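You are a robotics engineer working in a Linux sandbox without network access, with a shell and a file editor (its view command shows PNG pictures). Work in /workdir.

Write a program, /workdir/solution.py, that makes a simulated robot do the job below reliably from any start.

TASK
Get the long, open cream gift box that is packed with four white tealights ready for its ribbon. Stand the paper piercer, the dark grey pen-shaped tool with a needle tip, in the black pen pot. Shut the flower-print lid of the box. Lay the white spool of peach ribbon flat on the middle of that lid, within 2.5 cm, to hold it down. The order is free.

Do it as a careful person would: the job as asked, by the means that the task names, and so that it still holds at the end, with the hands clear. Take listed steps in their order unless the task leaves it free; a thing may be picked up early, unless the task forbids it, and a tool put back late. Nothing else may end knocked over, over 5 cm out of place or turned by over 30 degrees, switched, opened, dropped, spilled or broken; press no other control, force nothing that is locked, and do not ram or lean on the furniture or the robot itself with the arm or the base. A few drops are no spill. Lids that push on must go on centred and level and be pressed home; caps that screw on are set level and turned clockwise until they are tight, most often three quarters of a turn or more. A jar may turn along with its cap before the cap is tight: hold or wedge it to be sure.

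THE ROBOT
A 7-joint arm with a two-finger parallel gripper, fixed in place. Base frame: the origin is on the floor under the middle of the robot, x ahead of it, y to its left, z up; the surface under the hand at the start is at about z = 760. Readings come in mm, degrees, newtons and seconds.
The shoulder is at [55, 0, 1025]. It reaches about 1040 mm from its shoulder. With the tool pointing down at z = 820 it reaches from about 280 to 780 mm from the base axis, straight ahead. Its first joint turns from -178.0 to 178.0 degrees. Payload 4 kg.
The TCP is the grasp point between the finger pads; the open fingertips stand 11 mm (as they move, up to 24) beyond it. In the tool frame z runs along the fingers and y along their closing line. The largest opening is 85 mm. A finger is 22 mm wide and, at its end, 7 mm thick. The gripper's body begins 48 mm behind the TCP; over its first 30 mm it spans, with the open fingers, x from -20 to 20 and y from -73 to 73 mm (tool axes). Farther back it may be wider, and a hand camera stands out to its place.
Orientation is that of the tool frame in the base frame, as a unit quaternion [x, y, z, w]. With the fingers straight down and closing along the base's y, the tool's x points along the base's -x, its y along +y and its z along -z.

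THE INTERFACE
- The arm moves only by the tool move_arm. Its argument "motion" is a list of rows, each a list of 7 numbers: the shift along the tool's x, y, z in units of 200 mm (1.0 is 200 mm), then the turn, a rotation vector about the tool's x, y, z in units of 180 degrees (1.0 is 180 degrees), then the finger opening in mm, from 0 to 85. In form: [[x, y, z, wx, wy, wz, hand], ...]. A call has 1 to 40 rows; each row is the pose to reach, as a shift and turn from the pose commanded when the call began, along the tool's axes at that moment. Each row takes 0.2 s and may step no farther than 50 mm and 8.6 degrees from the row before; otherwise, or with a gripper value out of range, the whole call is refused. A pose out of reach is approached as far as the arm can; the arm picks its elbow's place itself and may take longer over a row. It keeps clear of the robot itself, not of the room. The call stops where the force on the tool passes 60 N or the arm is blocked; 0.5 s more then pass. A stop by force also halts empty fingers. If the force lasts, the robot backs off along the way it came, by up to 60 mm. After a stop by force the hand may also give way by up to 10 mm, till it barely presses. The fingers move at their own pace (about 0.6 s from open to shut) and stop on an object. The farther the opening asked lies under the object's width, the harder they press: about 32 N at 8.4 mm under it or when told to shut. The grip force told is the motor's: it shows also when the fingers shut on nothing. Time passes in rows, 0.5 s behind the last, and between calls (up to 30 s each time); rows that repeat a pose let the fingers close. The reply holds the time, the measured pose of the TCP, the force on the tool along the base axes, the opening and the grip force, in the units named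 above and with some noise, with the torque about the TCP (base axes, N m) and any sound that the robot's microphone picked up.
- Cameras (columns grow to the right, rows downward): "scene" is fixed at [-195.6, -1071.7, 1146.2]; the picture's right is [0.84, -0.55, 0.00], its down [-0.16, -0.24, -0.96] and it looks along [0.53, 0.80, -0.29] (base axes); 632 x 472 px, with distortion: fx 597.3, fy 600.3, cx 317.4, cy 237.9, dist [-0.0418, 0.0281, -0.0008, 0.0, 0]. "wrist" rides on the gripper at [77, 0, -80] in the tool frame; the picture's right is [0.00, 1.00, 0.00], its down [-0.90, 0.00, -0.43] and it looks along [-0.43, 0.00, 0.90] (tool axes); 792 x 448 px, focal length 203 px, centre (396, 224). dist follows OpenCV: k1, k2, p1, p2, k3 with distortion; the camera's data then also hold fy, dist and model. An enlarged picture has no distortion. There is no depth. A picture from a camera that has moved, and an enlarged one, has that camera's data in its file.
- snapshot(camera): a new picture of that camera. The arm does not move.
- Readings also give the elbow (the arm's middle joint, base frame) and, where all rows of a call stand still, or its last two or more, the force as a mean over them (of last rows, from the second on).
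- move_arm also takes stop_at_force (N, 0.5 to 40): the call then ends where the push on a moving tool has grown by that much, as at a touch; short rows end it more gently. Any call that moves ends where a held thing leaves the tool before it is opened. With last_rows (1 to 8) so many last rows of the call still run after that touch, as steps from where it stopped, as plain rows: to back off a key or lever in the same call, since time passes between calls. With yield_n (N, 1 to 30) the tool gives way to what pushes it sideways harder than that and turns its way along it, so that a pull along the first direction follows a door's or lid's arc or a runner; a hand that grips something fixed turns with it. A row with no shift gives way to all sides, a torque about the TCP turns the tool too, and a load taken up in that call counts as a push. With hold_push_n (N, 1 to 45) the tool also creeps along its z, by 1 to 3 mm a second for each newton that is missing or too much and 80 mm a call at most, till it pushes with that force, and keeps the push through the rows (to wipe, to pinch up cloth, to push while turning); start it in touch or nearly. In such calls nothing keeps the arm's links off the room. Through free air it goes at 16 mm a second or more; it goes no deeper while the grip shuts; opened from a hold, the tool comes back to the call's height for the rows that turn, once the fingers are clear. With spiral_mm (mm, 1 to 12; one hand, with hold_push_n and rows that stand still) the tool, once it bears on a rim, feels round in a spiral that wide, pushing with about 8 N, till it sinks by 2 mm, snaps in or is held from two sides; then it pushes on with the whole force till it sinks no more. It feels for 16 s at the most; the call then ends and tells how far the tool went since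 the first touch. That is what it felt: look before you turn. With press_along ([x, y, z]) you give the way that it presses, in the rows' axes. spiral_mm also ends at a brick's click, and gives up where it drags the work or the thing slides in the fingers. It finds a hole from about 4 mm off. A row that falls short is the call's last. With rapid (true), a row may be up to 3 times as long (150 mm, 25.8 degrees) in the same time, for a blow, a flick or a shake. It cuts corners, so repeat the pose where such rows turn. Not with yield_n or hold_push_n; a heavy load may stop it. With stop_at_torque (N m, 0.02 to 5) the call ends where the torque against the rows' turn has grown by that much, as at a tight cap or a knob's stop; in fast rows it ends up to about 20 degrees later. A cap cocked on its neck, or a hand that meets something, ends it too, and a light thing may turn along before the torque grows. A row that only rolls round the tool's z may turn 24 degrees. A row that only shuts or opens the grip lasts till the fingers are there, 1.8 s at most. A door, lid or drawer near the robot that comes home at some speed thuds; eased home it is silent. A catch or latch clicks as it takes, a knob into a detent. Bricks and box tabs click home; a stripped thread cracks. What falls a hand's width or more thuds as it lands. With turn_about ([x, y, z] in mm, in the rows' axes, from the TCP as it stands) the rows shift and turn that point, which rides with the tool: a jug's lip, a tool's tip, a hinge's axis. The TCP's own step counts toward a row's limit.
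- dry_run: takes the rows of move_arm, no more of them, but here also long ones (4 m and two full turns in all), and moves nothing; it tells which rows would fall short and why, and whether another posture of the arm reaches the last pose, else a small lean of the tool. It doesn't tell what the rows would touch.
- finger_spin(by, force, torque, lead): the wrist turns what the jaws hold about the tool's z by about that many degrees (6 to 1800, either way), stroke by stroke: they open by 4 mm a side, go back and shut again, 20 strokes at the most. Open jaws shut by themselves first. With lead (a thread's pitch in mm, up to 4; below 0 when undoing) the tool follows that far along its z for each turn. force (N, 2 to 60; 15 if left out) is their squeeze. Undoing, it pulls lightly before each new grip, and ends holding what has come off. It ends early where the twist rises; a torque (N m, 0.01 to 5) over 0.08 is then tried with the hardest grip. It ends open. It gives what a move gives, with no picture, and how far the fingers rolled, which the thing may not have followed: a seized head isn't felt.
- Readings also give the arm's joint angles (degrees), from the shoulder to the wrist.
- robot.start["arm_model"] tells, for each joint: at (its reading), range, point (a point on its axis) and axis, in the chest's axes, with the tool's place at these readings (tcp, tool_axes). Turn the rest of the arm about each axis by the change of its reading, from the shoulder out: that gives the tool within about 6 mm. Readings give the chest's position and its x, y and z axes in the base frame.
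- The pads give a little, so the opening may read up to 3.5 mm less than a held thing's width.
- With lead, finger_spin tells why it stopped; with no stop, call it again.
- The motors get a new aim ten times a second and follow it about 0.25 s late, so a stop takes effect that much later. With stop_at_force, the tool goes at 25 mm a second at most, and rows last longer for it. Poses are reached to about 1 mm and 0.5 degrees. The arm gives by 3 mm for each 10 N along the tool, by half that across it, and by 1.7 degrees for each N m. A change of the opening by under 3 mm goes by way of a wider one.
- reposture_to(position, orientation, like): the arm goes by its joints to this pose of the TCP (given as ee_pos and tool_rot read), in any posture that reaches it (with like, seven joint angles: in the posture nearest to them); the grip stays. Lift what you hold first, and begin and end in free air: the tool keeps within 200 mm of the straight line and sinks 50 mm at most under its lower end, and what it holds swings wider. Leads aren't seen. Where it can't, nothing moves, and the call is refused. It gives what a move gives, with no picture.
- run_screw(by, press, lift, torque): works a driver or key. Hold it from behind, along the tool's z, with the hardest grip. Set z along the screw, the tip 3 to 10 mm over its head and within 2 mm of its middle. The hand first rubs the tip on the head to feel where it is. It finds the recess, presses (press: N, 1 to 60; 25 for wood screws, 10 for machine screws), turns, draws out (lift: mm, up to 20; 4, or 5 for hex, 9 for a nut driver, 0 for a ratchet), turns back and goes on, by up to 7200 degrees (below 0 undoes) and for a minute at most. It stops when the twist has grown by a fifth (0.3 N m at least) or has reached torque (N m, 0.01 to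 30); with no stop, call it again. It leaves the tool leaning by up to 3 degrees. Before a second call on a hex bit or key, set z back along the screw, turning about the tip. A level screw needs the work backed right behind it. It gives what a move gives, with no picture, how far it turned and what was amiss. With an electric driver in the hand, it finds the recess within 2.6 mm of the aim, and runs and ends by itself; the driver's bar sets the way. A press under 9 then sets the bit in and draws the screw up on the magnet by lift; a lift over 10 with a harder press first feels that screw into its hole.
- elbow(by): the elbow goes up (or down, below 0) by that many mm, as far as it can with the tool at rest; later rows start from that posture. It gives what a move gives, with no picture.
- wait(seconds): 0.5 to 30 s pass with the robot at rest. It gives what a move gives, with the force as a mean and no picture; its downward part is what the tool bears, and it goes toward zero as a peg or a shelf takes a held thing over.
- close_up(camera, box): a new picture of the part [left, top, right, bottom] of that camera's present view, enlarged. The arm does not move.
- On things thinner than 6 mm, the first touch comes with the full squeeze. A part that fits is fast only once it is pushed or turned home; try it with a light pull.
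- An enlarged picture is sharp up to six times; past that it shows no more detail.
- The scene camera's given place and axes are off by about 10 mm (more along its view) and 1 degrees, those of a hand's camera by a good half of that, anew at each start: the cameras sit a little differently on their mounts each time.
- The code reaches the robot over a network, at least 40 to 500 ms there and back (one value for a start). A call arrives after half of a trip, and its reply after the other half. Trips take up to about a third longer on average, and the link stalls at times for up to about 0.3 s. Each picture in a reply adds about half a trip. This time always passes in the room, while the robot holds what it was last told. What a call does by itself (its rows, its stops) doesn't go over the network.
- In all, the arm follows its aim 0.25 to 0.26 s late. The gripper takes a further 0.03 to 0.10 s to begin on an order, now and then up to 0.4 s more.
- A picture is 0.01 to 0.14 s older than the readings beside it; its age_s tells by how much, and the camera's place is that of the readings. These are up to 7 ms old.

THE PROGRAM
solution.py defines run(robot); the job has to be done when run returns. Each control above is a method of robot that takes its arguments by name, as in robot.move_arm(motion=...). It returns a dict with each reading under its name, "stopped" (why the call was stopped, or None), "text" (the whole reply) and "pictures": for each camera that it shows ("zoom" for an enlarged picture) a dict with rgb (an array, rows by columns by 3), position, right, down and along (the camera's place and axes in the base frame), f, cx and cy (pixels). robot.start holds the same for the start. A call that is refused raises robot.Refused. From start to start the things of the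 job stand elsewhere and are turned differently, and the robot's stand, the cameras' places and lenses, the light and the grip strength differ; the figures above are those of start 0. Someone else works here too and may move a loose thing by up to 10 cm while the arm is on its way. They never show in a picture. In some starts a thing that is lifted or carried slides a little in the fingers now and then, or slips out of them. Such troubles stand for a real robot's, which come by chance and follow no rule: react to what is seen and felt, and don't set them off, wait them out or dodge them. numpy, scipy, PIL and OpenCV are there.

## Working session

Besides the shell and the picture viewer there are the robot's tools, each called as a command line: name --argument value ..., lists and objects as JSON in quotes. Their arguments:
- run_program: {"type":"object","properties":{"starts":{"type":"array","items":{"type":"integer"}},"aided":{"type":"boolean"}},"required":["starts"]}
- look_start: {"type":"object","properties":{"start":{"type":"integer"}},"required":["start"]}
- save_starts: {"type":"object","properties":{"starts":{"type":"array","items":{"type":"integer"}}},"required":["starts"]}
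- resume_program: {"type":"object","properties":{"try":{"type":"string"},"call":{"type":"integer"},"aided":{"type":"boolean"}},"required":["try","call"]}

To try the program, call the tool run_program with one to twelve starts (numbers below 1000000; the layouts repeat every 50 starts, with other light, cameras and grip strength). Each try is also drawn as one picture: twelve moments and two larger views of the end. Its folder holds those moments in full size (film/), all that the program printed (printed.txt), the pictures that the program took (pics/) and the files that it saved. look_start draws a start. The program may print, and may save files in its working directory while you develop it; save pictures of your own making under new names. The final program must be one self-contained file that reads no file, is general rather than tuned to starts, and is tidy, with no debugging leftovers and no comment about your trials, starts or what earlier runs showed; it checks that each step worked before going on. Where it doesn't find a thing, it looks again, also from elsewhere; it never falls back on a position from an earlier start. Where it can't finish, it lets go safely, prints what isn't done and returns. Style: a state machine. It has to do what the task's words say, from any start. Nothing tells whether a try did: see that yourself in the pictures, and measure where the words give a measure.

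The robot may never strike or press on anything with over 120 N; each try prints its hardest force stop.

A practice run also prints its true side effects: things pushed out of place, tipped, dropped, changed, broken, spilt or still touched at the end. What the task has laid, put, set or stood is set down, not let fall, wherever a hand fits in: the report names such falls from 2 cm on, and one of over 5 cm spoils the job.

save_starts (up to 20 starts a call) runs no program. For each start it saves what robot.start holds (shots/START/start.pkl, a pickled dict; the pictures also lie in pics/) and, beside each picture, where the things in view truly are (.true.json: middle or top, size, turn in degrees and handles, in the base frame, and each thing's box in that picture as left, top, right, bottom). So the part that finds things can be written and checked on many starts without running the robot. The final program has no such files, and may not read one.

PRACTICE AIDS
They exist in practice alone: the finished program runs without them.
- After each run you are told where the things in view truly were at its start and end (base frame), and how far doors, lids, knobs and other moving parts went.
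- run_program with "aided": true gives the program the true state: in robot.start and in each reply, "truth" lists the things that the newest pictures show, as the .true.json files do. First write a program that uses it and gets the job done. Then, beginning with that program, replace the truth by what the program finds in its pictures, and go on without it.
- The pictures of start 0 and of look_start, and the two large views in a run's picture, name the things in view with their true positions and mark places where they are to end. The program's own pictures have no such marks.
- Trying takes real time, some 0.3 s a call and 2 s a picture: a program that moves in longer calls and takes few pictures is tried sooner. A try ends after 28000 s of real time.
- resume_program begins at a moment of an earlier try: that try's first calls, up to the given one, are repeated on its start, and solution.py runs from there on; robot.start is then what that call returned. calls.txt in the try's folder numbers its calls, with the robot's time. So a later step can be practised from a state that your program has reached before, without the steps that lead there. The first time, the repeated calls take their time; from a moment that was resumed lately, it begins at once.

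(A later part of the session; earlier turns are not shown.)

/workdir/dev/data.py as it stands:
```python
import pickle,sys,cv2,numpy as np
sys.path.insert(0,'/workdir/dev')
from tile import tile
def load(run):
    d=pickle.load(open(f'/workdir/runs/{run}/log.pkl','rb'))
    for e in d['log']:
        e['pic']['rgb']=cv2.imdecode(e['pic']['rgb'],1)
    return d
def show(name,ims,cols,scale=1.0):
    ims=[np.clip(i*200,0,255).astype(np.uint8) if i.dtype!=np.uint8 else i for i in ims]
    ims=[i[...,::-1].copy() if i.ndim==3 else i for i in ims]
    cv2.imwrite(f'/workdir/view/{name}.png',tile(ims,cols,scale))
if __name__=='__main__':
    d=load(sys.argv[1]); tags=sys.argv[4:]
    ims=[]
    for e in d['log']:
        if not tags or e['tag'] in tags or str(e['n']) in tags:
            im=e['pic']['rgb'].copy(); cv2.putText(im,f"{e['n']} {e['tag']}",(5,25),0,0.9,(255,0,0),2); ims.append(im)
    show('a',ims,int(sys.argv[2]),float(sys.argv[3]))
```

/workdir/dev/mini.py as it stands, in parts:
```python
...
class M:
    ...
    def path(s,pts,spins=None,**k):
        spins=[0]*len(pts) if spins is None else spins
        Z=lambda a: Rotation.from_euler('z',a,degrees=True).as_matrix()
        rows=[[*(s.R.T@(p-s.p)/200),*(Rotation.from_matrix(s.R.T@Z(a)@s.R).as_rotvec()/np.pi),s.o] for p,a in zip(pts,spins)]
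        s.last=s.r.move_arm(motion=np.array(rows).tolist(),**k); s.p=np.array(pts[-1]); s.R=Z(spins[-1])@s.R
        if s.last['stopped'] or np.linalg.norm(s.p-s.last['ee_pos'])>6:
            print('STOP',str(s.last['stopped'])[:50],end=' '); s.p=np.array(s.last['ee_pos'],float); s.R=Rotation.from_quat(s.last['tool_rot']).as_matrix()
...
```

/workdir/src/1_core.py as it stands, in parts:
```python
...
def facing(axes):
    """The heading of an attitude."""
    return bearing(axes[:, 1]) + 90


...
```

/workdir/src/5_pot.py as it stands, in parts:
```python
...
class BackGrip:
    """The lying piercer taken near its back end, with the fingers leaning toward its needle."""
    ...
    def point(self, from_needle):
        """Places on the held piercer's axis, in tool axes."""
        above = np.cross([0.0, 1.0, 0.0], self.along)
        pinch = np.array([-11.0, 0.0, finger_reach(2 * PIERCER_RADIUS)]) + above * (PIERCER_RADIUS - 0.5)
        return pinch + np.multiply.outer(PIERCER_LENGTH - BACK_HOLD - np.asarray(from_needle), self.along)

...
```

View /workdir/runs/080_start167/film.png

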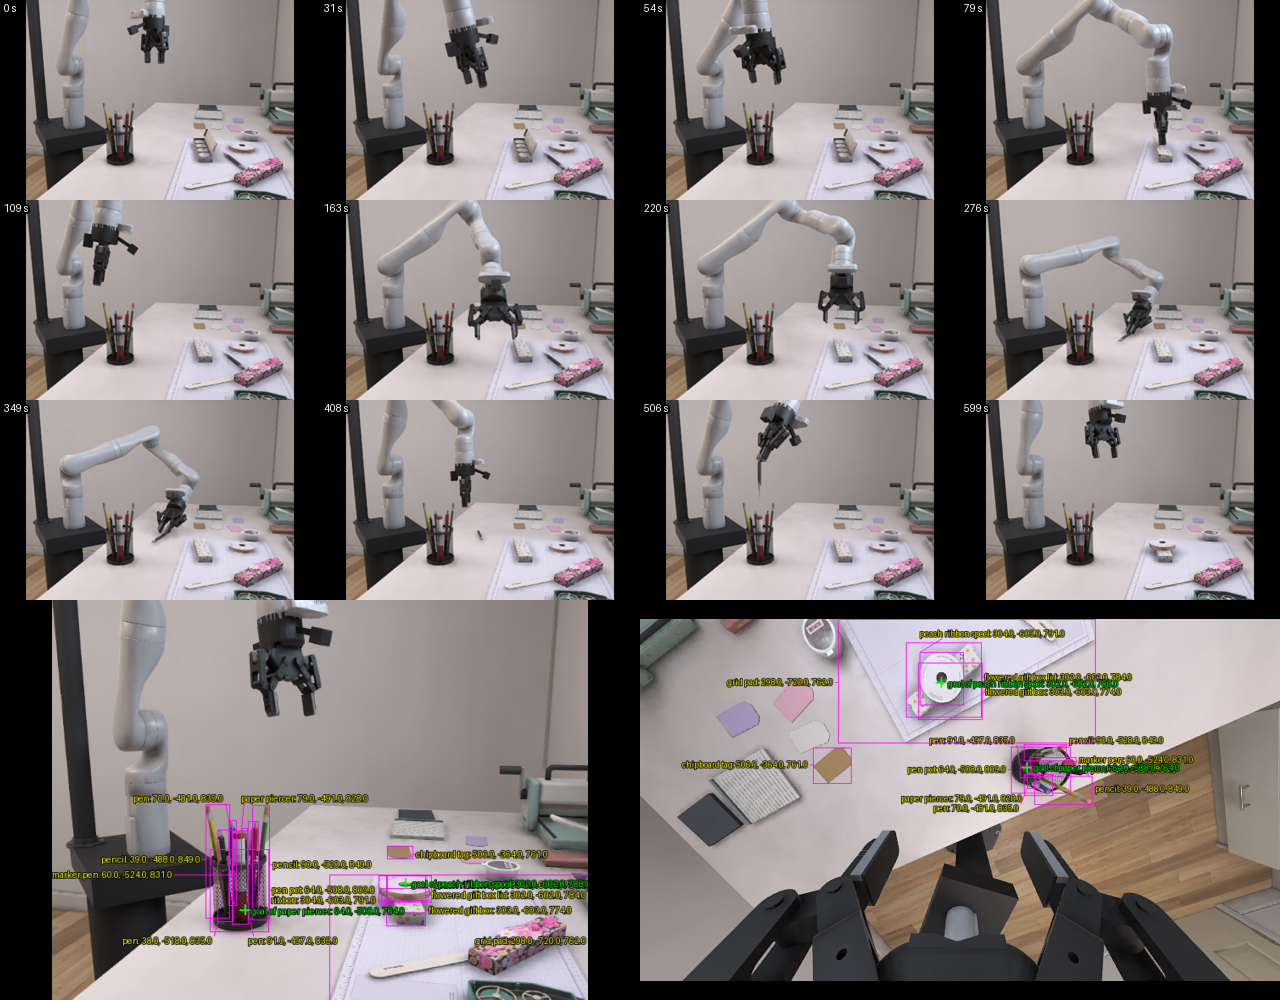

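run_program --starts '[40,41,42,43,44,45,46,47,48,49]'

```text
start 40: the program ran to its end; ended at 502 s after 207 calls; force stops 0; side effects: none; picture: runs/081_start40/film.png
truly, at the start (base frame, mm): paper piercer middle [365.0, -671.0, 770.0], turned -109.0 degrees; pen pot top [74.0, -542.0, 764.0], turned 145.0 degrees; flowered gift box lid middle [361.0, -583.0, 806.0], turned to 110.0 degrees (shut 0.0, open 135.0); peach ribbon spool middle [458.0, -444.0, 766.0], turned -44.0 degrees; pencil middle [103.0, -528.0, 849.0], turned -153.0 degrees; pen middle [76.0, -514.0, 835.0], turned -95.0 degrees; pen middle [52.0, -525.0, 835.0], turned -33.0 degrees; pencil middle [45.0, -556.0, 849.0], turned 26.0 degrees; marker pen middle [87.0, -554.0, 831.0], turned -109.0 degrees; pen middle [71.0, -570.0, 835.0], turned 81.0 degrees; pen pot middle [74.0, -542.0, 809.0], turned 145.0 degrees; tealight middle [328.0, -583.0, 773.0], turned -1.0 degrees; tealight middle [350.0, -552.0, 773.0], turned -68.0 degrees; flowered gift box middle [339.0, -568.0, 774.0], turned -124.0 degrees; tealight middle [307.0, -615.0, 773.0], turned 66.0 degrees; tealight middle [371.0, -521.0, 773.0], turned -135.0 degrees
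truly, at the end (base frame, mm): paper piercer middle [49.0, -543.0, 829.0], turned 177.0 degrees; pen pot top [74.0, -542.0, 764.0], turned 145.0 degrees; flowered gift box lid middle [335.0, -567.0, 784.0], turned to -0.0 degrees (shut 0.0, open 135.0); peach ribbon spool middle [337.0, -571.0, 791.0], turned 155.0 degrees; pencil middle [103.0, -528.0, 849.0], turned -153.0 degrees; pen middle [76.0, -514.0, 835.0], turned -95.0 degrees; pen middle [52.0, -525.0, 835.0], turned -33.0 degrees; marker pen middle [87.0, -554.0, 831.0], turned -108.0 degrees; pencil middle [45.0, -556.0, 849.0], turned 26.0 degrees; pen middle [71.0, -570.0, 835.0], turned 81.0 degrees; ribbon middle [337.0, -569.0, 791.0], its own corners [[363.0, -549.0, 796.0], [363.0, -549.0, 787.0], [318.0, -539.0, 787.0], [318.0, -539.0, 796.0]], 13% lying open; pen pot middle [74.0, -542.0, 809.0], turned 145.0 degrees; flowered gift box middle [337.0, -568.0, 774.0], turned -124.0 degrees; grid pad middle [332.0, -685.0, 762.0], turned -135.0 degrees; bone folder middle [227.0, -733.0, 768.0], turned 167.0 degrees; chipboard tag middle [541.0, -329.0, 761.0], turned -127.0 degrees
truly, parts that move: flowered gift box lid turns from 0 (shut) to 135 (open) degrees: 110 at the start, -0 to 110 on the way, -0 at the end; green gift box lid turns from 0 (shut) to 135 (open) degrees: -0 at the start, -0 to -0 on the way, -0 at the end; punch lever turns from 0 (shut) to 20 (open) degrees: -0 at the start, -0 to -0 on the way, -0 at the end; press crank turns from 0 (shut) to 360 (open) degrees: -0 at the start, -0 to -0 on the way, -0 at the end
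While standing the piercer in the pot: what was held slipped out.
While standing the piercer in the pot: what was held slipped out.
While standing the piercer in the pot: what was held slipped out.
While standing the piercer in the pot: what was held slipped out.
The box is ready for its ribbon.

start 41: the program ran to its end; ended at 321 s after 148 calls; force stops 0; side effects: none; picture: runs/081_start41/film.png
truly, at the start (base frame, mm): paper piercer middle [401.0, -706.0, 770.0], turned -109.0 degrees; pen pot top [154.0, -419.0, 764.0], turned 119.0 degrees; flowered gift box lid middle [396.0, -618.0, 806.0], turned to 110.0 degrees (shut 0.0, open 135.0); peach ribbon spool middle [502.0, -658.0, 771.0], turned -135.0 degrees; pencil middle [185.0, -420.0, 849.0], turned -179.0 degrees; pencil middle [122.0, -419.0, 849.0], turned -1.0 degrees; pen middle [167.0, -394.0, 835.0], turned -122.0 degrees; pen middle [141.0, -394.0, 835.0], turned -60.0 degrees; pen middle [138.0, -443.0, 835.0], turned 54.0 degrees; marker pen middle [160.0, -435.0, 831.0], turned -135.0 degrees; pen pot middle [154.0, -419.0, 809.0], turned 119.0 degrees; tealight middle [406.0, -556.0, 773.0], turned -135.0 degrees; tealight middle [385.0, -587.0, 773.0], turned -68.0 degrees; flowered gift box middle [374.0, -603.0, 774.0], turned -124.0 degrees; tealight middle [364.0, -619.0, 773.0], turned -1.0 degrees; tealight middle [342.0, -650.0, 773.0], turned 66.0 degrees
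truly, at the end (base frame, mm): paper piercer middle [132.0, -407.0, 829.0], turned 149.0 degrees; pen pot top [154.0, -419.0, 764.0], turned 119.0 degrees; flowered gift box lid middle [372.0, -602.0, 784.0], turned to -0.0 degrees (shut 0.0, open 135.0); peach ribbon spool middle [376.0, -603.0, 791.0], turned -174.0 degrees; pencil middle [185.0, -420.0, 849.0], turned -179.0 degrees; pen middle [167.0, -394.0, 835.0], turned -121.0 degrees; pencil middle [122.0, -419.0, 849.0], turned -1.0 degrees; pen middle [141.0, -394.0, 835.0], turned -59.0 degrees; pen middle [138.0, -443.0, 835.0], turned 54.0 degrees; marker pen middle [160.0, -435.0, 831.0], turned -135.0 degrees; pen pot middle [154.0, -419.0, 809.0], turned 119.0 degrees; ribbon middle [376.0, -602.0, 791.0], its own corners [[387.0, -571.0, 796.0], [387.0, -571.0, 787.0], [343.0, -586.0, 787.0], [343.0, -585.0, 796.0]], 13% lying open; flowered gift box middle [374.0, -603.0, 774.0], turned -124.0 degrees
truly, parts that move: flowered gift box lid turns from 0 (shut) to 135 (open) degrees: 110 at the start, -0 to 110 on the way, -0 at the end; green gift box lid turns from 0 (shut) to 135 (open) degrees: -0 at the start, -0 to -0 on the way, -0 at the end
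The box is ready for its ribbon.

start 42: the program ran to its end; ended at 410 s after 153 calls; force stops 0; side effects: none; picture: runs/081_start42/film.png
truly, at the start (base frame, mm): paper piercer middle [400.0, -634.0, 771.0], turned -109.0 degrees; pen pot top [-5.0, -535.0, 764.0], turned 94.0 degrees; flowered gift box lid middle [396.0, -546.0, 806.0], turned to 110.5 degrees (shut 0.0, open 135.0); peach ribbon spool middle [558.0, -705.0, 766.0], turned 130.0 degrees; pencil middle [-34.0, -521.0, 849.0], turned -26.0 degrees; pen middle [-6.0, -507.0, 835.0], turned -85.0 degrees; pen middle [-29.0, -550.0, 835.0], turned 29.0 degrees; pen middle [18.0, -518.0, 835.0], turned -147.0 degrees; pencil middle [24.0, -549.0, 849.0], turned 156.0 degrees; marker pen middle [-6.0, -552.0, 831.0], turned -160.0 degrees; pen pot middle [-5.0, -535.0, 809.0], turned 94.0 degrees
truly, at the end (base frame, mm): paper piercer middle [7.0, -513.0, 829.0], turned 70.0 degrees; pen pot top [-5.0, -535.0, 764.0], turned 94.0 degrees; flowered gift box lid middle [369.0, -520.0, 784.0], turned to -0.0 degrees (shut 0.0, open 135.0); peach ribbon spool middle [374.0, -520.0, 791.0], turned 21.0 degrees; ribbon middle [384.0, -511.0, 797.0], its own corners [[372.0, -555.0, 796.0], [373.0, -554.0, 787.0], [411.0, -530.0, 789.0], [411.0, -530.0, 798.0]], 33% lying open; flowered gift box middle [371.0, -521.0, 774.0], turned -122.0 degrees; pencil middle [24.0, -549.0, 849.0], turned 156.0 degrees; pen middle [18.0, -518.0, 835.0], turned -147.0 degrees; pen middle [-6.0, -507.0, 835.0], turned -84.0 degrees; pencil middle [-34.0, -521.0, 849.0], turned -26.0 degrees; marker pen middle [-6.0, -552.0, 831.0], turned -160.0 degrees; pen middle [-29.0,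 -550.0, 835.0], turned 29.0 degrees; pen pot middle [-5.0, -535.0, 809.0], turned 94.0 degrees; grid pad middle [371.0, -638.0, 762.0], turned -132.0 degrees; bone folder middle [268.0, -690.0, 768.0], turned 169.0 degrees
truly, parts that move: flowered gift box lid turns from 0 (shut) to 135 (open) degrees: 110.5 at the start, -0 to 110.5 on the way, -0 at the end; green gift box lid turns from 0 (shut) to 135 (open) degrees: -0 at the start, -0 to -0 on the way, -0 at the end; blue gift box lid turns from 0 (shut) to 135 (open) degrees: 30.6 at the start, 30.6 to 30.6 on the way, 30.6 at the end
While standing the piercer in the pot: the fingers missed the piercer.
The box is ready for its ribbon.

start 43: the program ran to its end; ended at 380 s after 165 calls; force stops 0; side effects: none; picture: runs/081_start43/film.png
truly, at the start (base frame, mm): paper piercer middle [401.0, -706.0, 770.0], turned -109.0 degrees; pen pot top [-9.0, -798.0, 764.0], turned -24.0 degrees; flowered gift box lid middle [396.0, -618.0, 806.0], turned to 110.0 degrees (shut 0.0, open 135.0); peach ribbon spool middle [502.0, -658.0, 771.0], turned -135.0 degrees
truly, at the end (base frame, mm): paper piercer middle [5.0, -818.0, 829.0], turned -51.0 degrees; pen pot top [-9.0, -798.0, 764.0], turned -24.0 degrees; flowered gift box lid middle [372.0, -602.0, 784.0], turned to -0.0 degrees (shut 0.0, open 135.0); peach ribbon spool middle [376.0, -603.0, 791.0], turned -165.0 degrees; ribbon middle [375.0, -602.0, 791.0], its own corners [[381.0, -569.0, 796.0], [381.0, -569.0, 787.0], [341.0, -591.0, 787.0], [341.0, -591.0, 796.0]], 14% lying open; flowered gift box middle [374.0, -603.0, 774.0], turned -124.0 degrees
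truly, parts that move: flowered gift box lid turns from 0 (shut) to 135 (open) degrees: 110 at the start, -0 to 110 on the way, -0 at the end; green gift box lid turns from 0 (shut) to 135 (open) degrees: -0 at the start, -0 to -0 on the way, -0 at the end
While standing the piercer in the pot: what was held slipped out.
While standing the piercer in the pot: the paper piercer is no longer where it was.
While standing the piercer in the pot: what was held slipped out.
The box is ready for its ribbon.

start 44: the program ran to its end; ended at 414 s after 169 calls; force stops 0; side effects: none; picture: runs/081_start44/film.png
truly, at the start (base frame, mm): paper piercer middle [682.0, -216.0, 770.0], turned -64.0 degrees; pen pot top [445.0, -505.0, 764.0], turned -172.0 degrees; flowered gift box lid middle [617.0, -157.0, 806.0], turned to 110.0 degrees (shut 0.0, open 135.0); peach ribbon spool middle [776.0, -133.0, 771.0], turned 92.0 degrees; tealight middle [602.0, -218.0, 773.0], turned 111.0 degrees; tealight middle [595.0, -181.0, 773.0], turned 44.0 degrees; flowered gift box middle [591.0, -162.0, 774.0], turned -79.0 degrees; pencil middle [456.0, -475.0, 849.0], turned -109.0 degrees; tealight middle [588.0, -143.0, 773.0], turned -23.0 degrees; tealight middle [580.0, -106.0, 773.0], turned -90.0 degrees; pen middle [426.0, -483.0, 835.0], turned -52.0 degrees; bone folder middle [629.0, -356.0, 768.0], turned -148.0 degrees; grid pad middle [670.0, -248.0, 762.0], turned -90.0 degrees; marker pen middle [462.0, -505.0, 831.0], turned -65.0 degrees; pen middle [417.0, -508.0, 835.0], turned 10.0 degrees; pen middle [462.0, -528.0, 835.0], turned 124.0 degrees
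truly, at the end (base frame, mm): paper piercer middle [441.0, -481.0, 829.0], turned 91.0 degrees; pen pot top [445.0, -505.0, 764.0], turned -172.0 degrees; flowered gift box lid middle [589.0, -162.0, 784.0], turned to -0.0 degrees (shut 0.0, open 135.0); peach ribbon spool middle [592.0, -161.0, 791.0], turned 43.0 degrees; ribbon middle [595.0, -161.0, 791.0], its own corners [[603.0, -193.0, 796.0], [603.0, -193.0, 787.0], [629.0, -156.0, 787.0], [629.0, -156.0, 796.0]], 14% lying open; flowered gift box middle [591.0, -162.0, 774.0], turned -79.0 degrees; grid pad middle [670.0, -248.0, 762.0], turned -90.0 degrees; bone folder middle [629.0, -356.0, 768.0], turned -148.0 degrees; pencil middle [456.0, -475.0, 849.0], turned -110.0 degrees; bead pot lid middle [760.0, 8.0, 784.0], turned -90.0 degrees; pen middle [426.0, -483.0, 834.0], turned -52.0 degrees; finished gift middle [746.0, -292.0, 782.0], turned -132.0 degrees; chipboard tag middle [565.0, 150.0, 761.0], turned -82.0 degrees; bead pot middle [763.0, 8.0, 773.0], turned -90.0 degrees; marker pen middle [462.0, -505.0, 831.0], turned -65.0 degrees; pen middle [417.0, -508.0, 835.0], turned 10.0 degrees
truly, parts that move: flowered gift box lid turns from 0 (shut) to 135 (open) degrees: 110 at the start, -0 to 110 on the way, -0 at the end; green gift box lid turns from 0 (shut) to 135 (open) degrees: -0 at the start, -0 to -0 on the way, -0 at the end
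While standing the piercer in the pot: something is in the way of the fingers.
The box is ready for its ribbon.

start 45: the program ran to its end; ended at 439 s after 186 calls; force stops 0; side effects: none; picture: runs/081_start45/film.png
truly, at the start (base frame, mm): paper piercer middle [436.0, -670.0, 770.0], turned -109.0 degrees; pen pot top [241.0, -512.0, 764.0], turned 15.0 degrees; flowered gift box lid middle [431.0, -583.0, 806.0], turned to 110.0 degrees (shut 0.0, open 135.0); peach ribbon spool middle [538.0, -622.0, 771.0], turned -135.0 degrees; pencil middle [249.0, -481.0, 849.0], turned -104.0 degrees; pen middle [268.0, -505.0, 835.0], turned -163.0 degrees; pen middle [221.0, -491.0, 835.0], turned -49.0 degrees; pen middle [262.0, -531.0, 835.0], turned 135.0 degrees; marker pen middle [224.0, -514.0, 831.0], turned 122.0 degrees; pencil middle [233.0, -543.0, 849.0], turned 77.0 degrees; pen pot middle [241.0, -512.0, 809.0], turned 15.0 degrees; tealight middle [442.0, -521.0, 773.0], turned -135.0 degrees; tealight middle [420.0, -552.0, 773.0], turned -68.0 degrees; flowered gift box middle [410.0, -568.0, 774.0], turned -124.0 degrees; tealight middle [399.0, -583.0, 773.0], turned -1.0 degrees; tealight middle [377.0, -615.0, 773.0], turned 66.0 degrees
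truly, at the end (base frame, mm): paper piercer middle [259.0, -493.0, 829.0], turned 39.0 degrees; pen pot top [241.0, -512.0, 764.0], turned 15.0 degrees; flowered gift box lid middle [408.0, -567.0, 784.0], turned to -0.0 degrees (shut 0.0, open 135.0); peach ribbon spool middle [410.0, -569.0, 791.0], turned 165.0 degrees; pencil middle [249.0, -481.0, 849.0], turned -104.0 degrees; pen middle [268.0, -505.0, 835.0], turned -163.0 degrees; pen middle [221.0, -491.0, 835.0], turned -49.0 degrees; pen middle [262.0, -531.0, 835.0], turned 135.0 degrees; pencil middle [233.0, -543.0, 849.0], turned 78.0 degrees; marker pen middle [224.0, -514.0, 831.0], turned 122.0 degrees; pen pot middle [241.0, -512.0, 809.0], turned 15.0 degrees; ribbon middle [409.0, -567.0, 791.0], its own corners [[431.0, -543.0, 796.0], [431.0, -543.0, 787.0], [386.0, -541.0, 787.0], [386.0, -540.0, 796.0]], 14% lying open; flowered gift box middle [410.0, -568.0, 774.0], turned -124.0 degrees; chipboard tag middle [612.0, -329.0, 761.0], turned -127.0 degrees; grid pad middle [405.0, -684.0, 762.0], turned -135.0 degrees
truly, parts that move: flowered gift box lid turns from 0 (shut) to 135 (open) degrees: 110 at the start, -0 to 110 on the way, -0 at the end; green gift box lid turns from 0 (shut) to 135 (open) degrees: -0 at the start, -0 to -0 on the way, -0 at the end
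While standing the piercer in the pot: what was held slipped out.
While standing the piercer in the pot: what was held slipped out.
The box is ready for its ribbon.

start 46: the program ran to its end; ended at 340 s after 136 calls; force stops 0; side effects: none; picture: runs/081_start46/film.png
truly, at the start (base frame, mm): paper piercer middle [365.0, -670.0, 770.0], turned -109.0 degrees; pen pot top [55.0, -580.0, 764.0], turned -161.0 degrees; flowered gift box lid middle [361.0, -583.0, 806.0], turned to 110.0 degrees (shut 0.0, open 135.0); peach ribbon spool middle [488.0, -684.0, 771.0], turned -127.0 degrees; chipboard tag middle [541.0, -329.0, 761.0], turned -127.0 degrees; chipboard tag middle [601.0, -375.0, 761.0], turned -141.0 degrees; score board middle [710.0, -209.0, 767.0], turned -135.0 degrees
truly, at the end (base frame, mm): paper piercer middle [32.0, -577.0, 829.0], turned -172.0 degrees; pen pot top [55.0, -580.0, 764.0], turned -161.0 degrees; flowered gift box lid middle [337.0, -567.0, 784.0], turned to -0.0 degrees (shut 0.0, open 135.0); peach ribbon spool middle [339.0, -568.0, 791.0], turned -176.0 degrees; pencil middle [61.0, -548.0, 849.0], turned -98.0 degrees; marker pen middle [72.0, -576.0, 831.0], turned -54.0 degrees; ribbon middle [340.0, -566.0, 791.0], its own corners [[351.0, -536.0, 796.0], [351.0, -536.0, 787.0], [307.0, -549.0, 787.0], [307.0, -549.0, 796.0]], 14% lying open; pen middle [76.0, -599.0, 835.0], turned 135.0 degrees; pen middle [33.0, -562.0, 835.0], turned -41.0 degrees; pencil middle [49.0, -611.0, 849.0], turned 80.0 degrees; flowered gift box middle [339.0, -568.0, 774.0], turned -124.0 degrees; pen middle [28.0, -588.0, 835.0], turned 21.0 degrees; pen pot middle [55.0, -580.0, 809.0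], turned -161.0 degrees; grid pad middle [334.0, -684.0, 762.0], turned -135.0 degrees; bone folder middle [228.0, -732.0, 768.0], turned 167.0 degrees; chipboard tag middle [541.0, -329.0, 761.0], turned -127.0 degrees
truly, parts that move: flowered gift box lid turns from 0 (shut) to 135 (open) degrees: 110 at the start, -0 to 110 on the way, -0 at the end; green gift box lid turns from 0 (shut) to 135 (open) degrees: -0 at the start, -0 to -0 on the way, -0 at the end
The box is ready for its ribbon.

start 47: the program ran to its end; ended at 314 s after 137 calls; force stops 0; side effects: none; picture: runs/081_start47/film.png
truly, at the start (base frame, mm): paper piercer middle [365.0, -670.0, 770.0], turned -109.0 degrees; pen pot top [178.0, -414.0, 764.0], turned -131.0 degrees; flowered gift box lid middle [361.0, -583.0, 806.0], turned to 110.0 degrees (shut 0.0, open 135.0); peach ribbon spool middle [467.0, -622.0, 771.0], turned -135.0 degrees; pencil middle [167.0, -384.0, 849.0], turned -68.0 degrees; pen middle [206.0, -420.0, 835.0], turned 165.0 degrees; pencil middle [189.0, -444.0, 849.0], turned 110.0 degrees; marker pen middle [191.0, -403.0, 831.0], turned -24.0 degrees; pen middle [150.0, -410.0, 835.0], turned -11.0 degrees; pen middle [159.0, -435.0, 835.0], turned 51.0 degrees; pen pot middle [178.0, -414.0, 809.0], turned -131.0 degrees; tealight middle [371.0, -521.0, 773.0], turned -135.0 degrees; tealight middle [350.0, -552.0, 773.0], turned -68.0 degrees; flowered gift box middle [339.0, -568.0, 774.0], turned -124.0 degrees; tealight middle [328.0, -583.0, 773.0], turned -1.0 degrees; chipboard tag middle [541.0, -329.0, 761.0], turned -127.0 degrees
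truly, at the end (base frame, mm): paper piercer middle [163.0, -422.0, 826.0], turned -147.0 degrees; pen pot top [178.0, -414.0, 764.0], turned -131.0 degrees; flowered gift box lid middle [337.0, -567.0, 784.0], turned to -0.0 degrees (shut 0.0, open 135.0); peach ribbon spool middle [339.0, -568.0, 791.0], turned 175.0 degrees; pencil middle [189.0, -444.0, 849.0], turned 110.0 degrees; pencil middle [167.0, -384.0, 849.0], turned -68.0 degrees; pen middle [206.0, -420.0, 835.0], turned 165.0 degrees; marker pen middle [192.0, -402.0, 831.0], turned -25.0 degrees; pen middle [159.0, -435.0, 835.0], turned 52.0 degrees; pen middle [150.0, -410.0, 834.0], turned -11.0 degrees; pen pot middle [178.0, -414.0, 809.0], turned -131.0 degrees; ribbon middle [339.0, -566.0, 791.0], its own corners [[356.0, -538.0, 796.0], [356.0, -538.0, 787.0], [310.0, -544.0, 787.0], [310.0, -544.0, 796.0]], 15% lying open; flowered gift box middle [339.0, -568.0, 774.0], turned -124.0 degrees; grid pad middle [334.0, -684.0, 762.0], turned -135.0 degrees; chipboard tag middle [541.0, -329.0, 761.0], turned -127.0 degrees; bone folder middle [228.0, -732.0, 768.0], turned 167.0 degrees
truly, parts that move: flowered gift box lid turns from 0 (shut) to 135 (open) degrees: 110 at the start, -0 to 110 on the way, -0 at the end; green gift box lid turns from 0 (shut) to 135 (open) degrees: -0 at the start, -0 to -0 on the way, -0 at the end
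The box is ready for its ribbon.

start 48: the program ran to its end; ended at 323 s after 135 calls; force stops 0; side effects: none; picture: runs/081_start48/film.png
truly, at the start (base frame, mm): paper piercer middle [732.0, -266.0, 770.0], turned -64.0 degrees; pen pot top [369.0, -521.0, 764.0], turned 69.0 degrees; flowered gift box lid middle [667.0, -207.0, 806.0], turned to 110.0 degrees (shut 0.0, open 135.0); peach ribbon spool middle [770.0, -160.0, 771.0], turned -90.0 degrees; pencil middle [349.0, -496.0, 849.0], turned -50.0 degrees; pen middle [380.0, -495.0, 835.0], turned -109.0 degrees; pen middle [397.0, -515.0, 835.0], turned -171.0 degrees; pen middle [341.0, -525.0, 835.0], turned 5.0 degrees; pencil middle [389.0, -546.0, 849.0], turned 131.0 degrees; marker pen middle [361.0, -536.0, 831.0], turned 175.0 degrees; pen pot middle [369.0, -521.0, 809.0], turned 69.0 degrees; tealight middle [645.0, -231.0, 773.0], turned 44.0 degrees; tealight middle [652.0, -268.0, 773.0], turned 111.0 degrees; tealight middle [637.0, -193.0, 773.0], turned -23.0 degrees; flowered gift box middle [641.0, -212.0, 774.0], turned -79.0 degrees; tealight middle [630.0, -156.0, 773.0], turned -90.0 degrees
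truly, at the end (base frame, mm): paper piercer middle [389.0, -506.0, 829.0], turned 47.0 degrees; pen pot top [369.0, -521.0, 764.0], turned 69.0 degrees; flowered gift box lid middle [639.0, -213.0, 784.0], turned to -0.0 degrees (shut 0.0, open 135.0); peach ribbon spool middle [642.0, -213.0, 791.0], turned -159.0 degrees; ribbon middle [641.0, -211.0, 791.0], its own corners [[644.0, -179.0, 796.0], [644.0, -179.0, 787.0], [606.0, -204.0, 787.0], [606.0, -204.0, 796.0]], 13% lying open; flowered gift box middle [641.0, -212.0, 774.0], turned -79.0 degrees; pen middle [380.0, -495.0, 835.0], turned -109.0 degrees; pencil middle [349.0, -496.0, 849.0], turned -50.0 degrees; grid pad middle [720.0, -298.0, 762.0], turned -90.0 degrees; pen middle [397.0, -515.0, 835.0], turned -171.0 degrees; bone folder middle [679.0, -407.0, 768.0], turned -148.0 degrees; pencil middle [389.0, -546.0, 849.0], turned 131.0 degrees; pen middle [341.0, -525.0, 835.0], turned 5.0 degrees; chipboard tag middle [615.0, 100.0, 761.0], turned -82.0 degrees; marker pen middle [361.0, -536.0, 831.0], turned 176.0 degrees; pen pot middle [369.0, -521.0, 809.0], turned 69.0 degrees
truly, parts that move: flowered gift box lid turns from 0 (shut) to 135 (open) degrees: 110 at the start, -0 to 110 on the way, -0 at the end; green gift box lid turns from 0 (shut) to 135 (open) degrees: -0 at the start, -0 to -0 on the way, -0 at the end
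The box is ready for its ribbon.

start 49: the program ran to its end; ended at 2478 s after 996 calls; force stops 0; side effects: piercer on the floor; picture: runs/081_start49/film.png
truly, at the start (base frame, mm): paper piercer middle [732.0, -216.0, 770.0], turned -64.0 degrees; pen pot top [360.0, -540.0, 764.0], turned 103.0 degrees; flowered gift box lid middle [667.0, -157.0, 806.0], turned to 110.0 degrees (shut 0.0, open 135.0); peach ribbon spool middle [827.0, -88.0, 771.0], turned 173.0 degrees; tealight middle [652.0, -218.0, 773.0], turned 111.0 degrees; tealight middle [645.0, -181.0, 773.0], turned 44.0 degrees; flowered gift box middle [641.0, -162.0, 774.0], turned -79.0 degrees; tealight middle [638.0, -143.0, 773.0], turned -23.0 degrees; tealight middle [630.0, -106.0, 773.0], turned -90.0 degrees; bone folder middle [679.0, -356.0, 768.0], turned -148.0 degrees; pen middle [380.0, -519.0, 835.0], turned -137.0 degrees; pen middle [354.0, -512.0, 835.0], turned -75.0 degrees; grid pad middle [720.0, -248.0, 762.0], turned -90.0 degrees; pencil middle [391.0, -549.0, 849.0], turned 166.0 degrees; pencil middle [329.0, -531.0, 849.0], turned -16.0 degrees; marker pen middle [362.0, -557.0, 831.0], turned -150.0 degrees
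truly, at the end (base frame, mm): pen pot top [360.0, -540.0, 764.0], turned 103.0 degrees; flowered gift box lid middle [639.0, -162.0, 784.0], turned to -0.0 degrees (shut 0.0, open 135.0); peach ribbon spool middle [642.0, -162.0, 791.0], turned -168.0 degrees; ribbon middle [641.0, -161.0, 791.0], its own corners [[649.0, -129.0, 796.0], [649.0, -129.0, 787.0], [608.0, -148.0, 787.0], [608.0, -148.0, 796.0]], 14% lying open; flowered gift box middle [641.0, -162.0, 774.0], turned -79.0 degrees; grid pad middle [720.0, -248.0, 762.0], turned -90.0 degrees; bone folder middle [679.0, -356.0, 768.0], turned -148.0 degrees; chipboard tag middle [615.0, 150.0, 761.0], turned -82.0 degrees
truly, parts that move: flowered gift box lid turns from 0 (shut) to 135 (open) degrees: 110 at the start, -0 to 110 on the way, -0 at the end; green gift box lid turns from 0 (shut) to 135 (open) degrees: -0 at the start, -0 to -0 on the way, -0 at the end; punch lever turns from 0 (shut) to 20 (open) degrees: -0 at the start, -0 to -0 on the way, -0 at the end; press crank turns from 0 (shut) to 360 (open) degrees: -0 at the start, -0 to -0 on the way, -0 at the end; punch pin slides from 0 (shut) to 7 (open) mm: -0 at the start, -0 to -0 on the way, -0 at the end; top desk pedestal drawer slides from 0 (shut) to 455 (open) mm: 0 at the start, 0 to 0 on the way, 0 at the end; embossing flap turns from 0 (shut) to 105 (open) degrees: -0 at the start, -0 to -0 on the way, -0 at the end; press bed slides from 0 (shut) to 230 (open) mm: -0 at the start, -0 to -0 on the way, -0 at the end
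While standing the piercer in the pot: what was held slipped out.
While standing the piercer in the pot: the paper piercer was not found.
While standing the piercer in the pot: the paper piercer was not found.
While standing the piercer in the pot: the paper piercer was not found.
While standing the piercer in the pot: the paper piercer was not found.
While standing the piercer in the pot: the paper piercer was not found.
While standing the piercer in the pot: the paper piercer was not found.
While standing the piercer in the pot: the paper piercer was not found.
While standing the piercer in the pot: the paper piercer was not found.
While standing the piercer in the pot: the paper piercer was not found.
While standing the piercer in the pot: the paper piercer was not found.
While standing the piercer in the pot: the paper piercer was not found.
While standing the piercer in the pot: the paper piercer was not found.
While standing the piercer in the pot: the paper piercer was not found.
While standing the piercer in the pot: the paper piercer was not found.
While standing the piercer in the pot: the paper piercer was not found.
Not done: standing the piercer in the pot.
```

View /workdir/runs/081_start49/film.png

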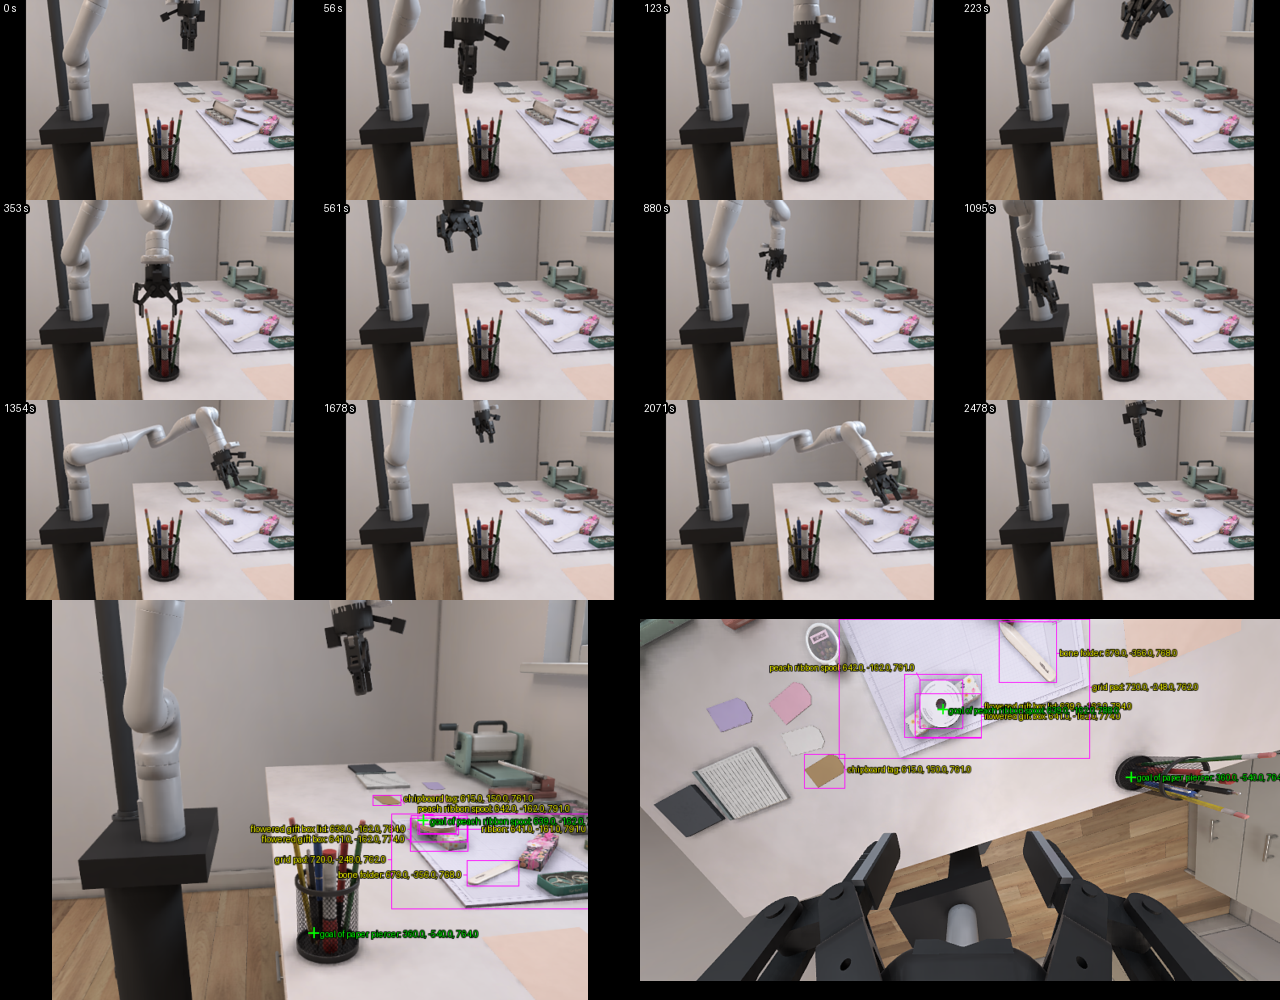

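```bash
cd /workdir && sed -n 70,105p runs/081_start49/calls.txt | tr '\n' ';'; echo; ls runs/081_start49/pics | grep png | sed -n 15,45p | tr '\n' ' '; ls runs/081_start49/film; cat dev/tile.py
```

```text
70 177.1 s move_arm;71 179.9 s move_arm;72 181.4 s move_arm;73 183.8 s move_arm;74 186.0 s move_arm;75 186.2 s close_up;76 189.2 s move_arm;77 189.4 s close_up;78 191.7 s move_arm;79 192.0 s close_up;80 199.3 s move_arm;81 199.5 s close_up;82 201.9 s move_arm;83 204.0 s move_arm;84 205.7 s move_arm;85 206.0 s close_up;86 209.6 s move_arm;87 209.8 s close_up;88 218.9 s move_arm;89 220.6 s move_arm;90 222.9 s move_arm;91 227.5 s move_arm;92 229.3 s reposture_to;93 231.7 s move_arm;94 231.9 s close_up;95 233.5 s move_arm;96 233.8 s close_up;97 237.1 s move_arm;98 237.3 s close_up;99 241.9 s move_arm;100 242.1 s close_up;101 248.8 s move_arm;102 249.1 s close_up;103 251.4 s move_arm;104 251.7 s close_up;105 260.4 s move_arm;
037_zoom.png 039_zoom.png 050_zoom.png 053_zoom.png 055_zoom.png 058_zoom.png 061_zoom.png 063_zoom.png 066_zoom.png 068_zoom.png 070_zoom.png 073_zoom.png 075_zoom.png 078_zoom.png 080_zoom.png 082_zoom.png 085_zoom.png 095_zoom.png 098_zoom.png 1000_zoom.png 1002_zoom.png 1004_zoom.png 1006_zoom.png 1008_zoom.png 100_zoom.png 1010_zoom.png 1012_zoom.png 1014_zoom.png 1016_zoom.png 1018_zoom.png 1020_zoom.png 00_0s.png
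01_56s.png
02_123s.png
03_223s.png
04_353s.png
05_561s.png
06_880s.png
07_1095s.png
08_1354s.png
09_1678s.png
10_2071s.png
11_2478s.png
import sys,cv2,numpy as np
def tile(ims,cols,scale=1.0):
    ims=[cv2.resize(i,None,fx=scale,fy=scale,interpolation=cv2.INTER_AREA) if scale!=1 else i for i in ims]
    ims=[cv2.cvtColor(i,cv2.COLOR_GRAY2BGR) if i.ndim==2 else i for i in ims]
    h=max(i.shape[0] for i in ims); w=max(i.shape[1] for i in ims)
    ims=[cv2.copyMakeBorder(i,0,h-i.shape[0],0,w-i.shape[1],0) for i in ims]
    while len(ims)%cols: ims.append(np.zeros_like(ims[0]))
    return np.vstack([np.hstack(ims[r:r+cols]) for r in range(0,len(ims),cols)])
if __name__=='__main__':
    out,cols,scale=sys.argv[1],int(sys.argv[2]),float(sys.argv[3])
    ims=[]
    for f in sys.argv[4:]:
        im=cv2.imread(f); cv2.putText(im,'/'.join(f.split('/')[-3::2])[:-4],(5,22),0,0.7,(0,0,255),2); ims.append(im)
    cv2.imwrite(out,tile(ims,cols,scale))
```

```bash
cd /workdir && cat > solution.py <<'EOF'
def run(robot):
    s=robot.start
    print({k:s.get(k) for k in ('t','ee_pos','tool_rot','width','stopped')})
    robot.snapshot(camera='scene'); robot.snapshot(camera='wrist')
EOF
for n in 080 082 085 095; do python -c "
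import json;d=json.load(open('runs/081_start49/pics/${n}_zoom.json'));print('$n',d.get('position'),d.get('along'))"; done; sed -n '/^def back_grip_cost/,/^def moved_along/p' src/6_plan.py; sed -n '/^def plan_staging/,/^class \|^@data/p' src/6_plan.py | head -30; sed -n '/^class TableMap/,/^class Scout/p' src/4_find.py
```

```text
080 [763.8, -196.1, 981.6] [-0.2896, 0.0846, -0.9534]
082 [737.3, -271.0, 981.4] [-0.2784, 0.1131, -0.9538]
085 [771.5, -290.7, 921.9] [-0.1575, 0.313, -0.9366]
095 [379.3, -326.8, 979.3] [-0.1646, -0.1086, -0.9803]
def back_grip_cost(arm, table, insertion, piercer, margin):
    """How awkward it is to take the piercer by its back end as it lies, and to bring it over the pot."""
    grip = insertion.grip
    position, axes = grip.pose(piercer)
    body = grip.point(np.arange(0, PIERCER_LENGTH, 20.0)) @ axes.T + position
    if table.crowding(np.vstack([body, placed_hand((position, axes), ROUND_PIERCER)]), margin) > 0:
        return np.inf
    raising = grip.raising(position, piercer.heading)
    cost = arm.effort([(position, axes), (position + UP * 50, axes), *raising[3::4]], ROUND_PIERCER, 5 + margin)
    if cost == np.inf:
        return cost
    return cost + max(arm.strain(*pose) for pose in insertion.approach(arm, raising[-1]))


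def moved_along(pose, before, after):
def plan_staging(arm, table, insertion, piercer, top_grip):
    """A bare place for the piercer, and a heading there, at which its back end can be taken."""
    spots = table.points[::7, ::7].reshape(-1, 3)
    spots = spots[(table.room(spots) > 50) & (apart(spots, arm.pot) > 150) & (apart(spots, arm.pot) < 480)]
    rough = []
    for spot, heading in product(spots, range(0, 360, 15)):
        if table.room(spot + np.outer([-190, -130, -65, 80], level(heading))).min() > 35:
            staged = Sighting(PIERCER, at_height(spot, TABLE), heading)
            cost = (arm.strain(*insertion.grip.pose(staged)) + arm.strain(*moved_along(top_grip, piercer, staged))
                    + apart(spot, piercer.foot) / 300 + apart(spot, arm.pot) / 400 - min(table.room(spot), 130) / 100)
            if cost < np.inf:
                rough.append((cost, staged))
    options = []
    for cost, staged in sorted(rough, key=lambda entry: entry[0]):
        laying = moved_along(top_grip, piercer, staged)
        cost += arm.effort([laying], ROUND_PIERCER, 45)
        if cost < np.inf:
            cost += back_grip_cost(arm, table, insertion, staged, 25)
        if cost < np.inf:
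            way = arm.route(top_grip, laying, top_grip[0][2] + CLUTTER_HEIGHT)
            cost += max(arm.strain(*pose) + (pose[0][2] - TABLE) / 60 for pose in way)
        if cost < np.inf:
            options.append((cost, staged))
        if len(options) == 25:
            break
    return cheapest(options, "lay the piercer ready")


@dataclass(frozen=True)
class TableMap:
    """Which parts of the table are bare: plain, pale and hardly tinted in at least one of the views."""

    def __init__(self, views, centre, half, cell, tint):
        self.cell = cell
        self.points = grid(at_height(centre, TABLE + 3), half, cell)
        self.bare = np.zeros(self.points.shape[:2], bool)
        for view in views:
            colour, seen = view.sample(view.blurred(view.colour, centre, 6.0), self.points)
            grey = colour.mean(axis=2)
            slope = np.hypot(*np.gradient(grey, cell)) / grey.clip(0.1)
            plain = (slope < 0.014) & (grey > 0.6) & (np.ptp(colour, axis=2) < tint * grey)
            self.bare |= ndimage.binary_erosion(seen & plain)
        self.distances = None

    def mark(self, bare=False, taken=False):
        """Correct the map by what is known, and measure its distances."""
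        speck = cv2.getStructuringElement(cv2.MORPH_ELLIPSE, (2 * int(7 / self.cell) + 1,) * 2)
        free = ndimage.binary_opening((self.bare | bare) & np.logical_not(taken), speck)
        self.distances = (ndimage.distance_transform_edt(free) - ndimage.distance_transform_edt(~free)) * self.cell

    def room(self, points):
        """How far the points are from the nearest thing or edge; below zero within a thing or its shadow."""
        cells = np.rint((points - self.points[0, 0])[..., :2] / self.cell).astype(int).clip(0, len(self.bare) - 1)
        return self.distances[cells[..., 1], cells[..., 0]]

    def crowding(self, points, margin=0.0):
        """How deep those points reach into things; the lower a point, the more it counts."""
        lowness = np.clip((TABLE + CLUTTER_HEIGHT - points[:, 2]) / (CLUTTER_HEIGHT - 15), 0, 1)
        return np.max(np.maximum(margin - self.room(points), 0) * lowness)


def beyond_pad(pad, points):
    """How far the points lie outside the pad's edge; below zero on the pad."""
    beyond = abs(pad.offsets(points)[..., :2]) - [PAD_LENGTH / 2, PAD_WIDTH / 2]
    return norm(beyond.clip(0)) + beyond.max(axis=-1).clip(None, 0)


def beside_piercer(piercer, points):
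    """How far the points lie from the piercer's axis."""
    along, across = np.moveaxis(abs(piercer.offsets(points)[..., :2]), -1, 0)
    return np.hypot((along - PIERCER_LENGTH / 2).clip(0), across)


class Scout:
```

resume_program --try "081_start49" --call 88

```text
start 49: the program ran to its end; ended at 220 s after 2 calls; force stops 0; side effects: piercer on the floor; picture: runs/082_start49/film.png
truly, at the start (base frame, mm): paper piercer middle [732.0, -216.0, 770.0], turned -64.0 degrees; pen pot top [360.0, -540.0, 764.0], turned 103.0 degrees; flowered gift box lid middle [667.0, -157.0, 806.0], turned to 110.0 degrees (shut 0.0, open 135.0); peach ribbon spool middle [827.0, -88.0, 771.0], turned 173.0 degrees; tealight middle [652.0, -218.0, 773.0], turned 111.0 degrees; tealight middle [645.0, -181.0, 773.0], turned 44.0 degrees; flowered gift box middle [641.0, -162.0, 774.0], turned -79.0 degrees; tealight middle [638.0, -143.0, 773.0], turned -23.0 degrees; tealight middle [630.0, -106.0, 773.0], turned -90.0 degrees; bone folder middle [679.0, -356.0, 768.0], turned -148.0 degrees; pen middle [380.0, -519.0, 835.0], turned -137.0 degrees; pen middle [354.0, -512.0, 835.0], turned -75.0 degrees; grid pad middle [720.0, -248.0, 762.0], turned -90.0 degrees; pencil middle [391.0, -549.0, 849.0], turned 166.0 degrees; pencil middle [329.0, -531.0, 849.0], turned -16.0 degrees; marker pen middle [362.0, -557.0, 831.0], turned -150.0 degrees
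truly, at the end (base frame, mm): pen pot top [360.0, -540.0, 764.0], turned 103.0 degrees; flowered gift box lid middle [639.0, -162.0, 784.0], turned to -0.0 degrees (shut 0.0, open 135.0); peach ribbon spool middle [827.0, -88.0, 771.0], turned 173.0 degrees; pencil middle [391.0, -549.0, 849.0], turned 166.0 degrees; pencil middle [329.0, -531.0, 849.0], turned -16.0 degrees; pen middle [380.0, -519.0, 835.0], turned -137.0 degrees; pen middle [354.0, -512.0, 835.0], turned -75.0 degrees; pen middle [339.0, -559.0, 835.0], turned 39.0 degrees; marker pen middle [362.0, -557.0, 831.0], turned -150.0 degrees; pen pot middle [360.0, -540.0, 809.0], turned 103.0 degrees; peach paper sheet middle [645.0, -650.0, 760.0], its own corners [[567.0, -548.0, 761.0], [575.0, -758.0, 760.0], [723.0, -752.0, 760.0], [715.0, -542.0, 760.0]], 100% lying open; bone folder middle [679.0, -356.0, 768.0], turned -148.0 degrees
truly, parts that move: flowered gift box lid turns from 0 (shut) to 135 (open) degrees: 110 at the start, -0 to 110 on the way, -0 at the end; green gift box lid turns from 0 (shut) to 135 (open) degrees: -0 at the start, -0 to -0 on the way, -0 at the end
{'t': 218.9, 'ee_pos': [386.9, -503.4, 1071.5], 'tool_rot': [0.93, 0.258, -0.248, 0.085], 'width': 0.0, 'stopped': 'stopped in row 40: the held thing left the tool; the commanded pose is now the measured one'}
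```

```bash
cd /workdir && cp dev/final_081.py solution.py && python dev/tile.py view/a.png 2 0.8 $(ls runs/082_start49/pics/*scene.png runs/082_start49/pics/*wrist.png | tail -4)
```

```text
(no output)
```

View /workdir/view/a.png

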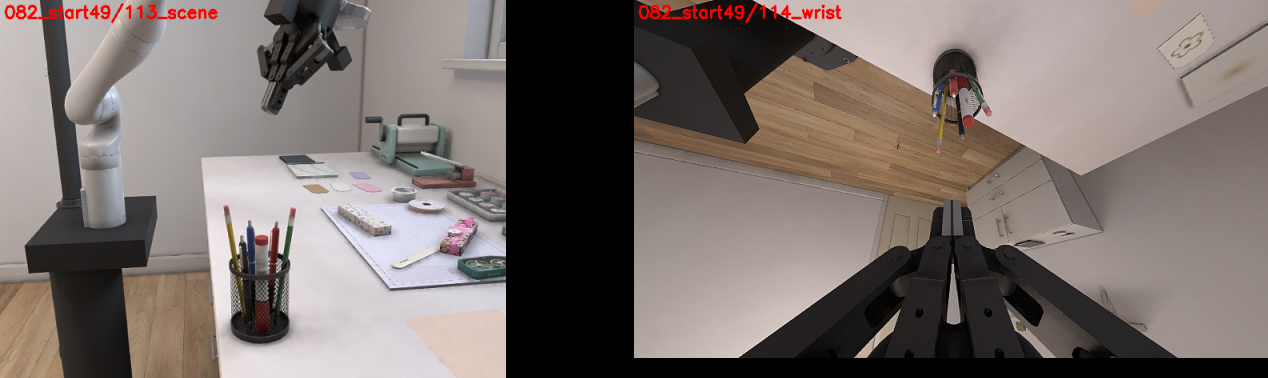

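```bash
cd /workdir && ls runs/082_start49/pics | tail; python - <<'EOF'
import sys; sys.path.insert(0,'dev')
from off import *
a=Rotation.from_quat([0.93,0.258,-0.248,0.085]).as_matrix(); p=np.array([386.9,-503.4,1071.5])
for t in (60,50):
    g=BackGrip(t); print(t,'needle',p+a@g.point(0),'tail',p+a@g.point(133),'head',facing(a))
EOF
python dev/tile.py view/b.png 3 0.66 runs/081_start4[0-8]/film/11_*.png
```

```text
113_scene.json
113_scene.png
114_wrist.json
114_wrist.png
60 needle [ 373.5  -516.08  944.95] tail [ 372.1  -512.24 1077.88] head 31.478345575710115
50 needle [ 389.85 -505.98  947.3 ] tail [ 368.78 -514.25 1078.36] head 31.478345575710115
```

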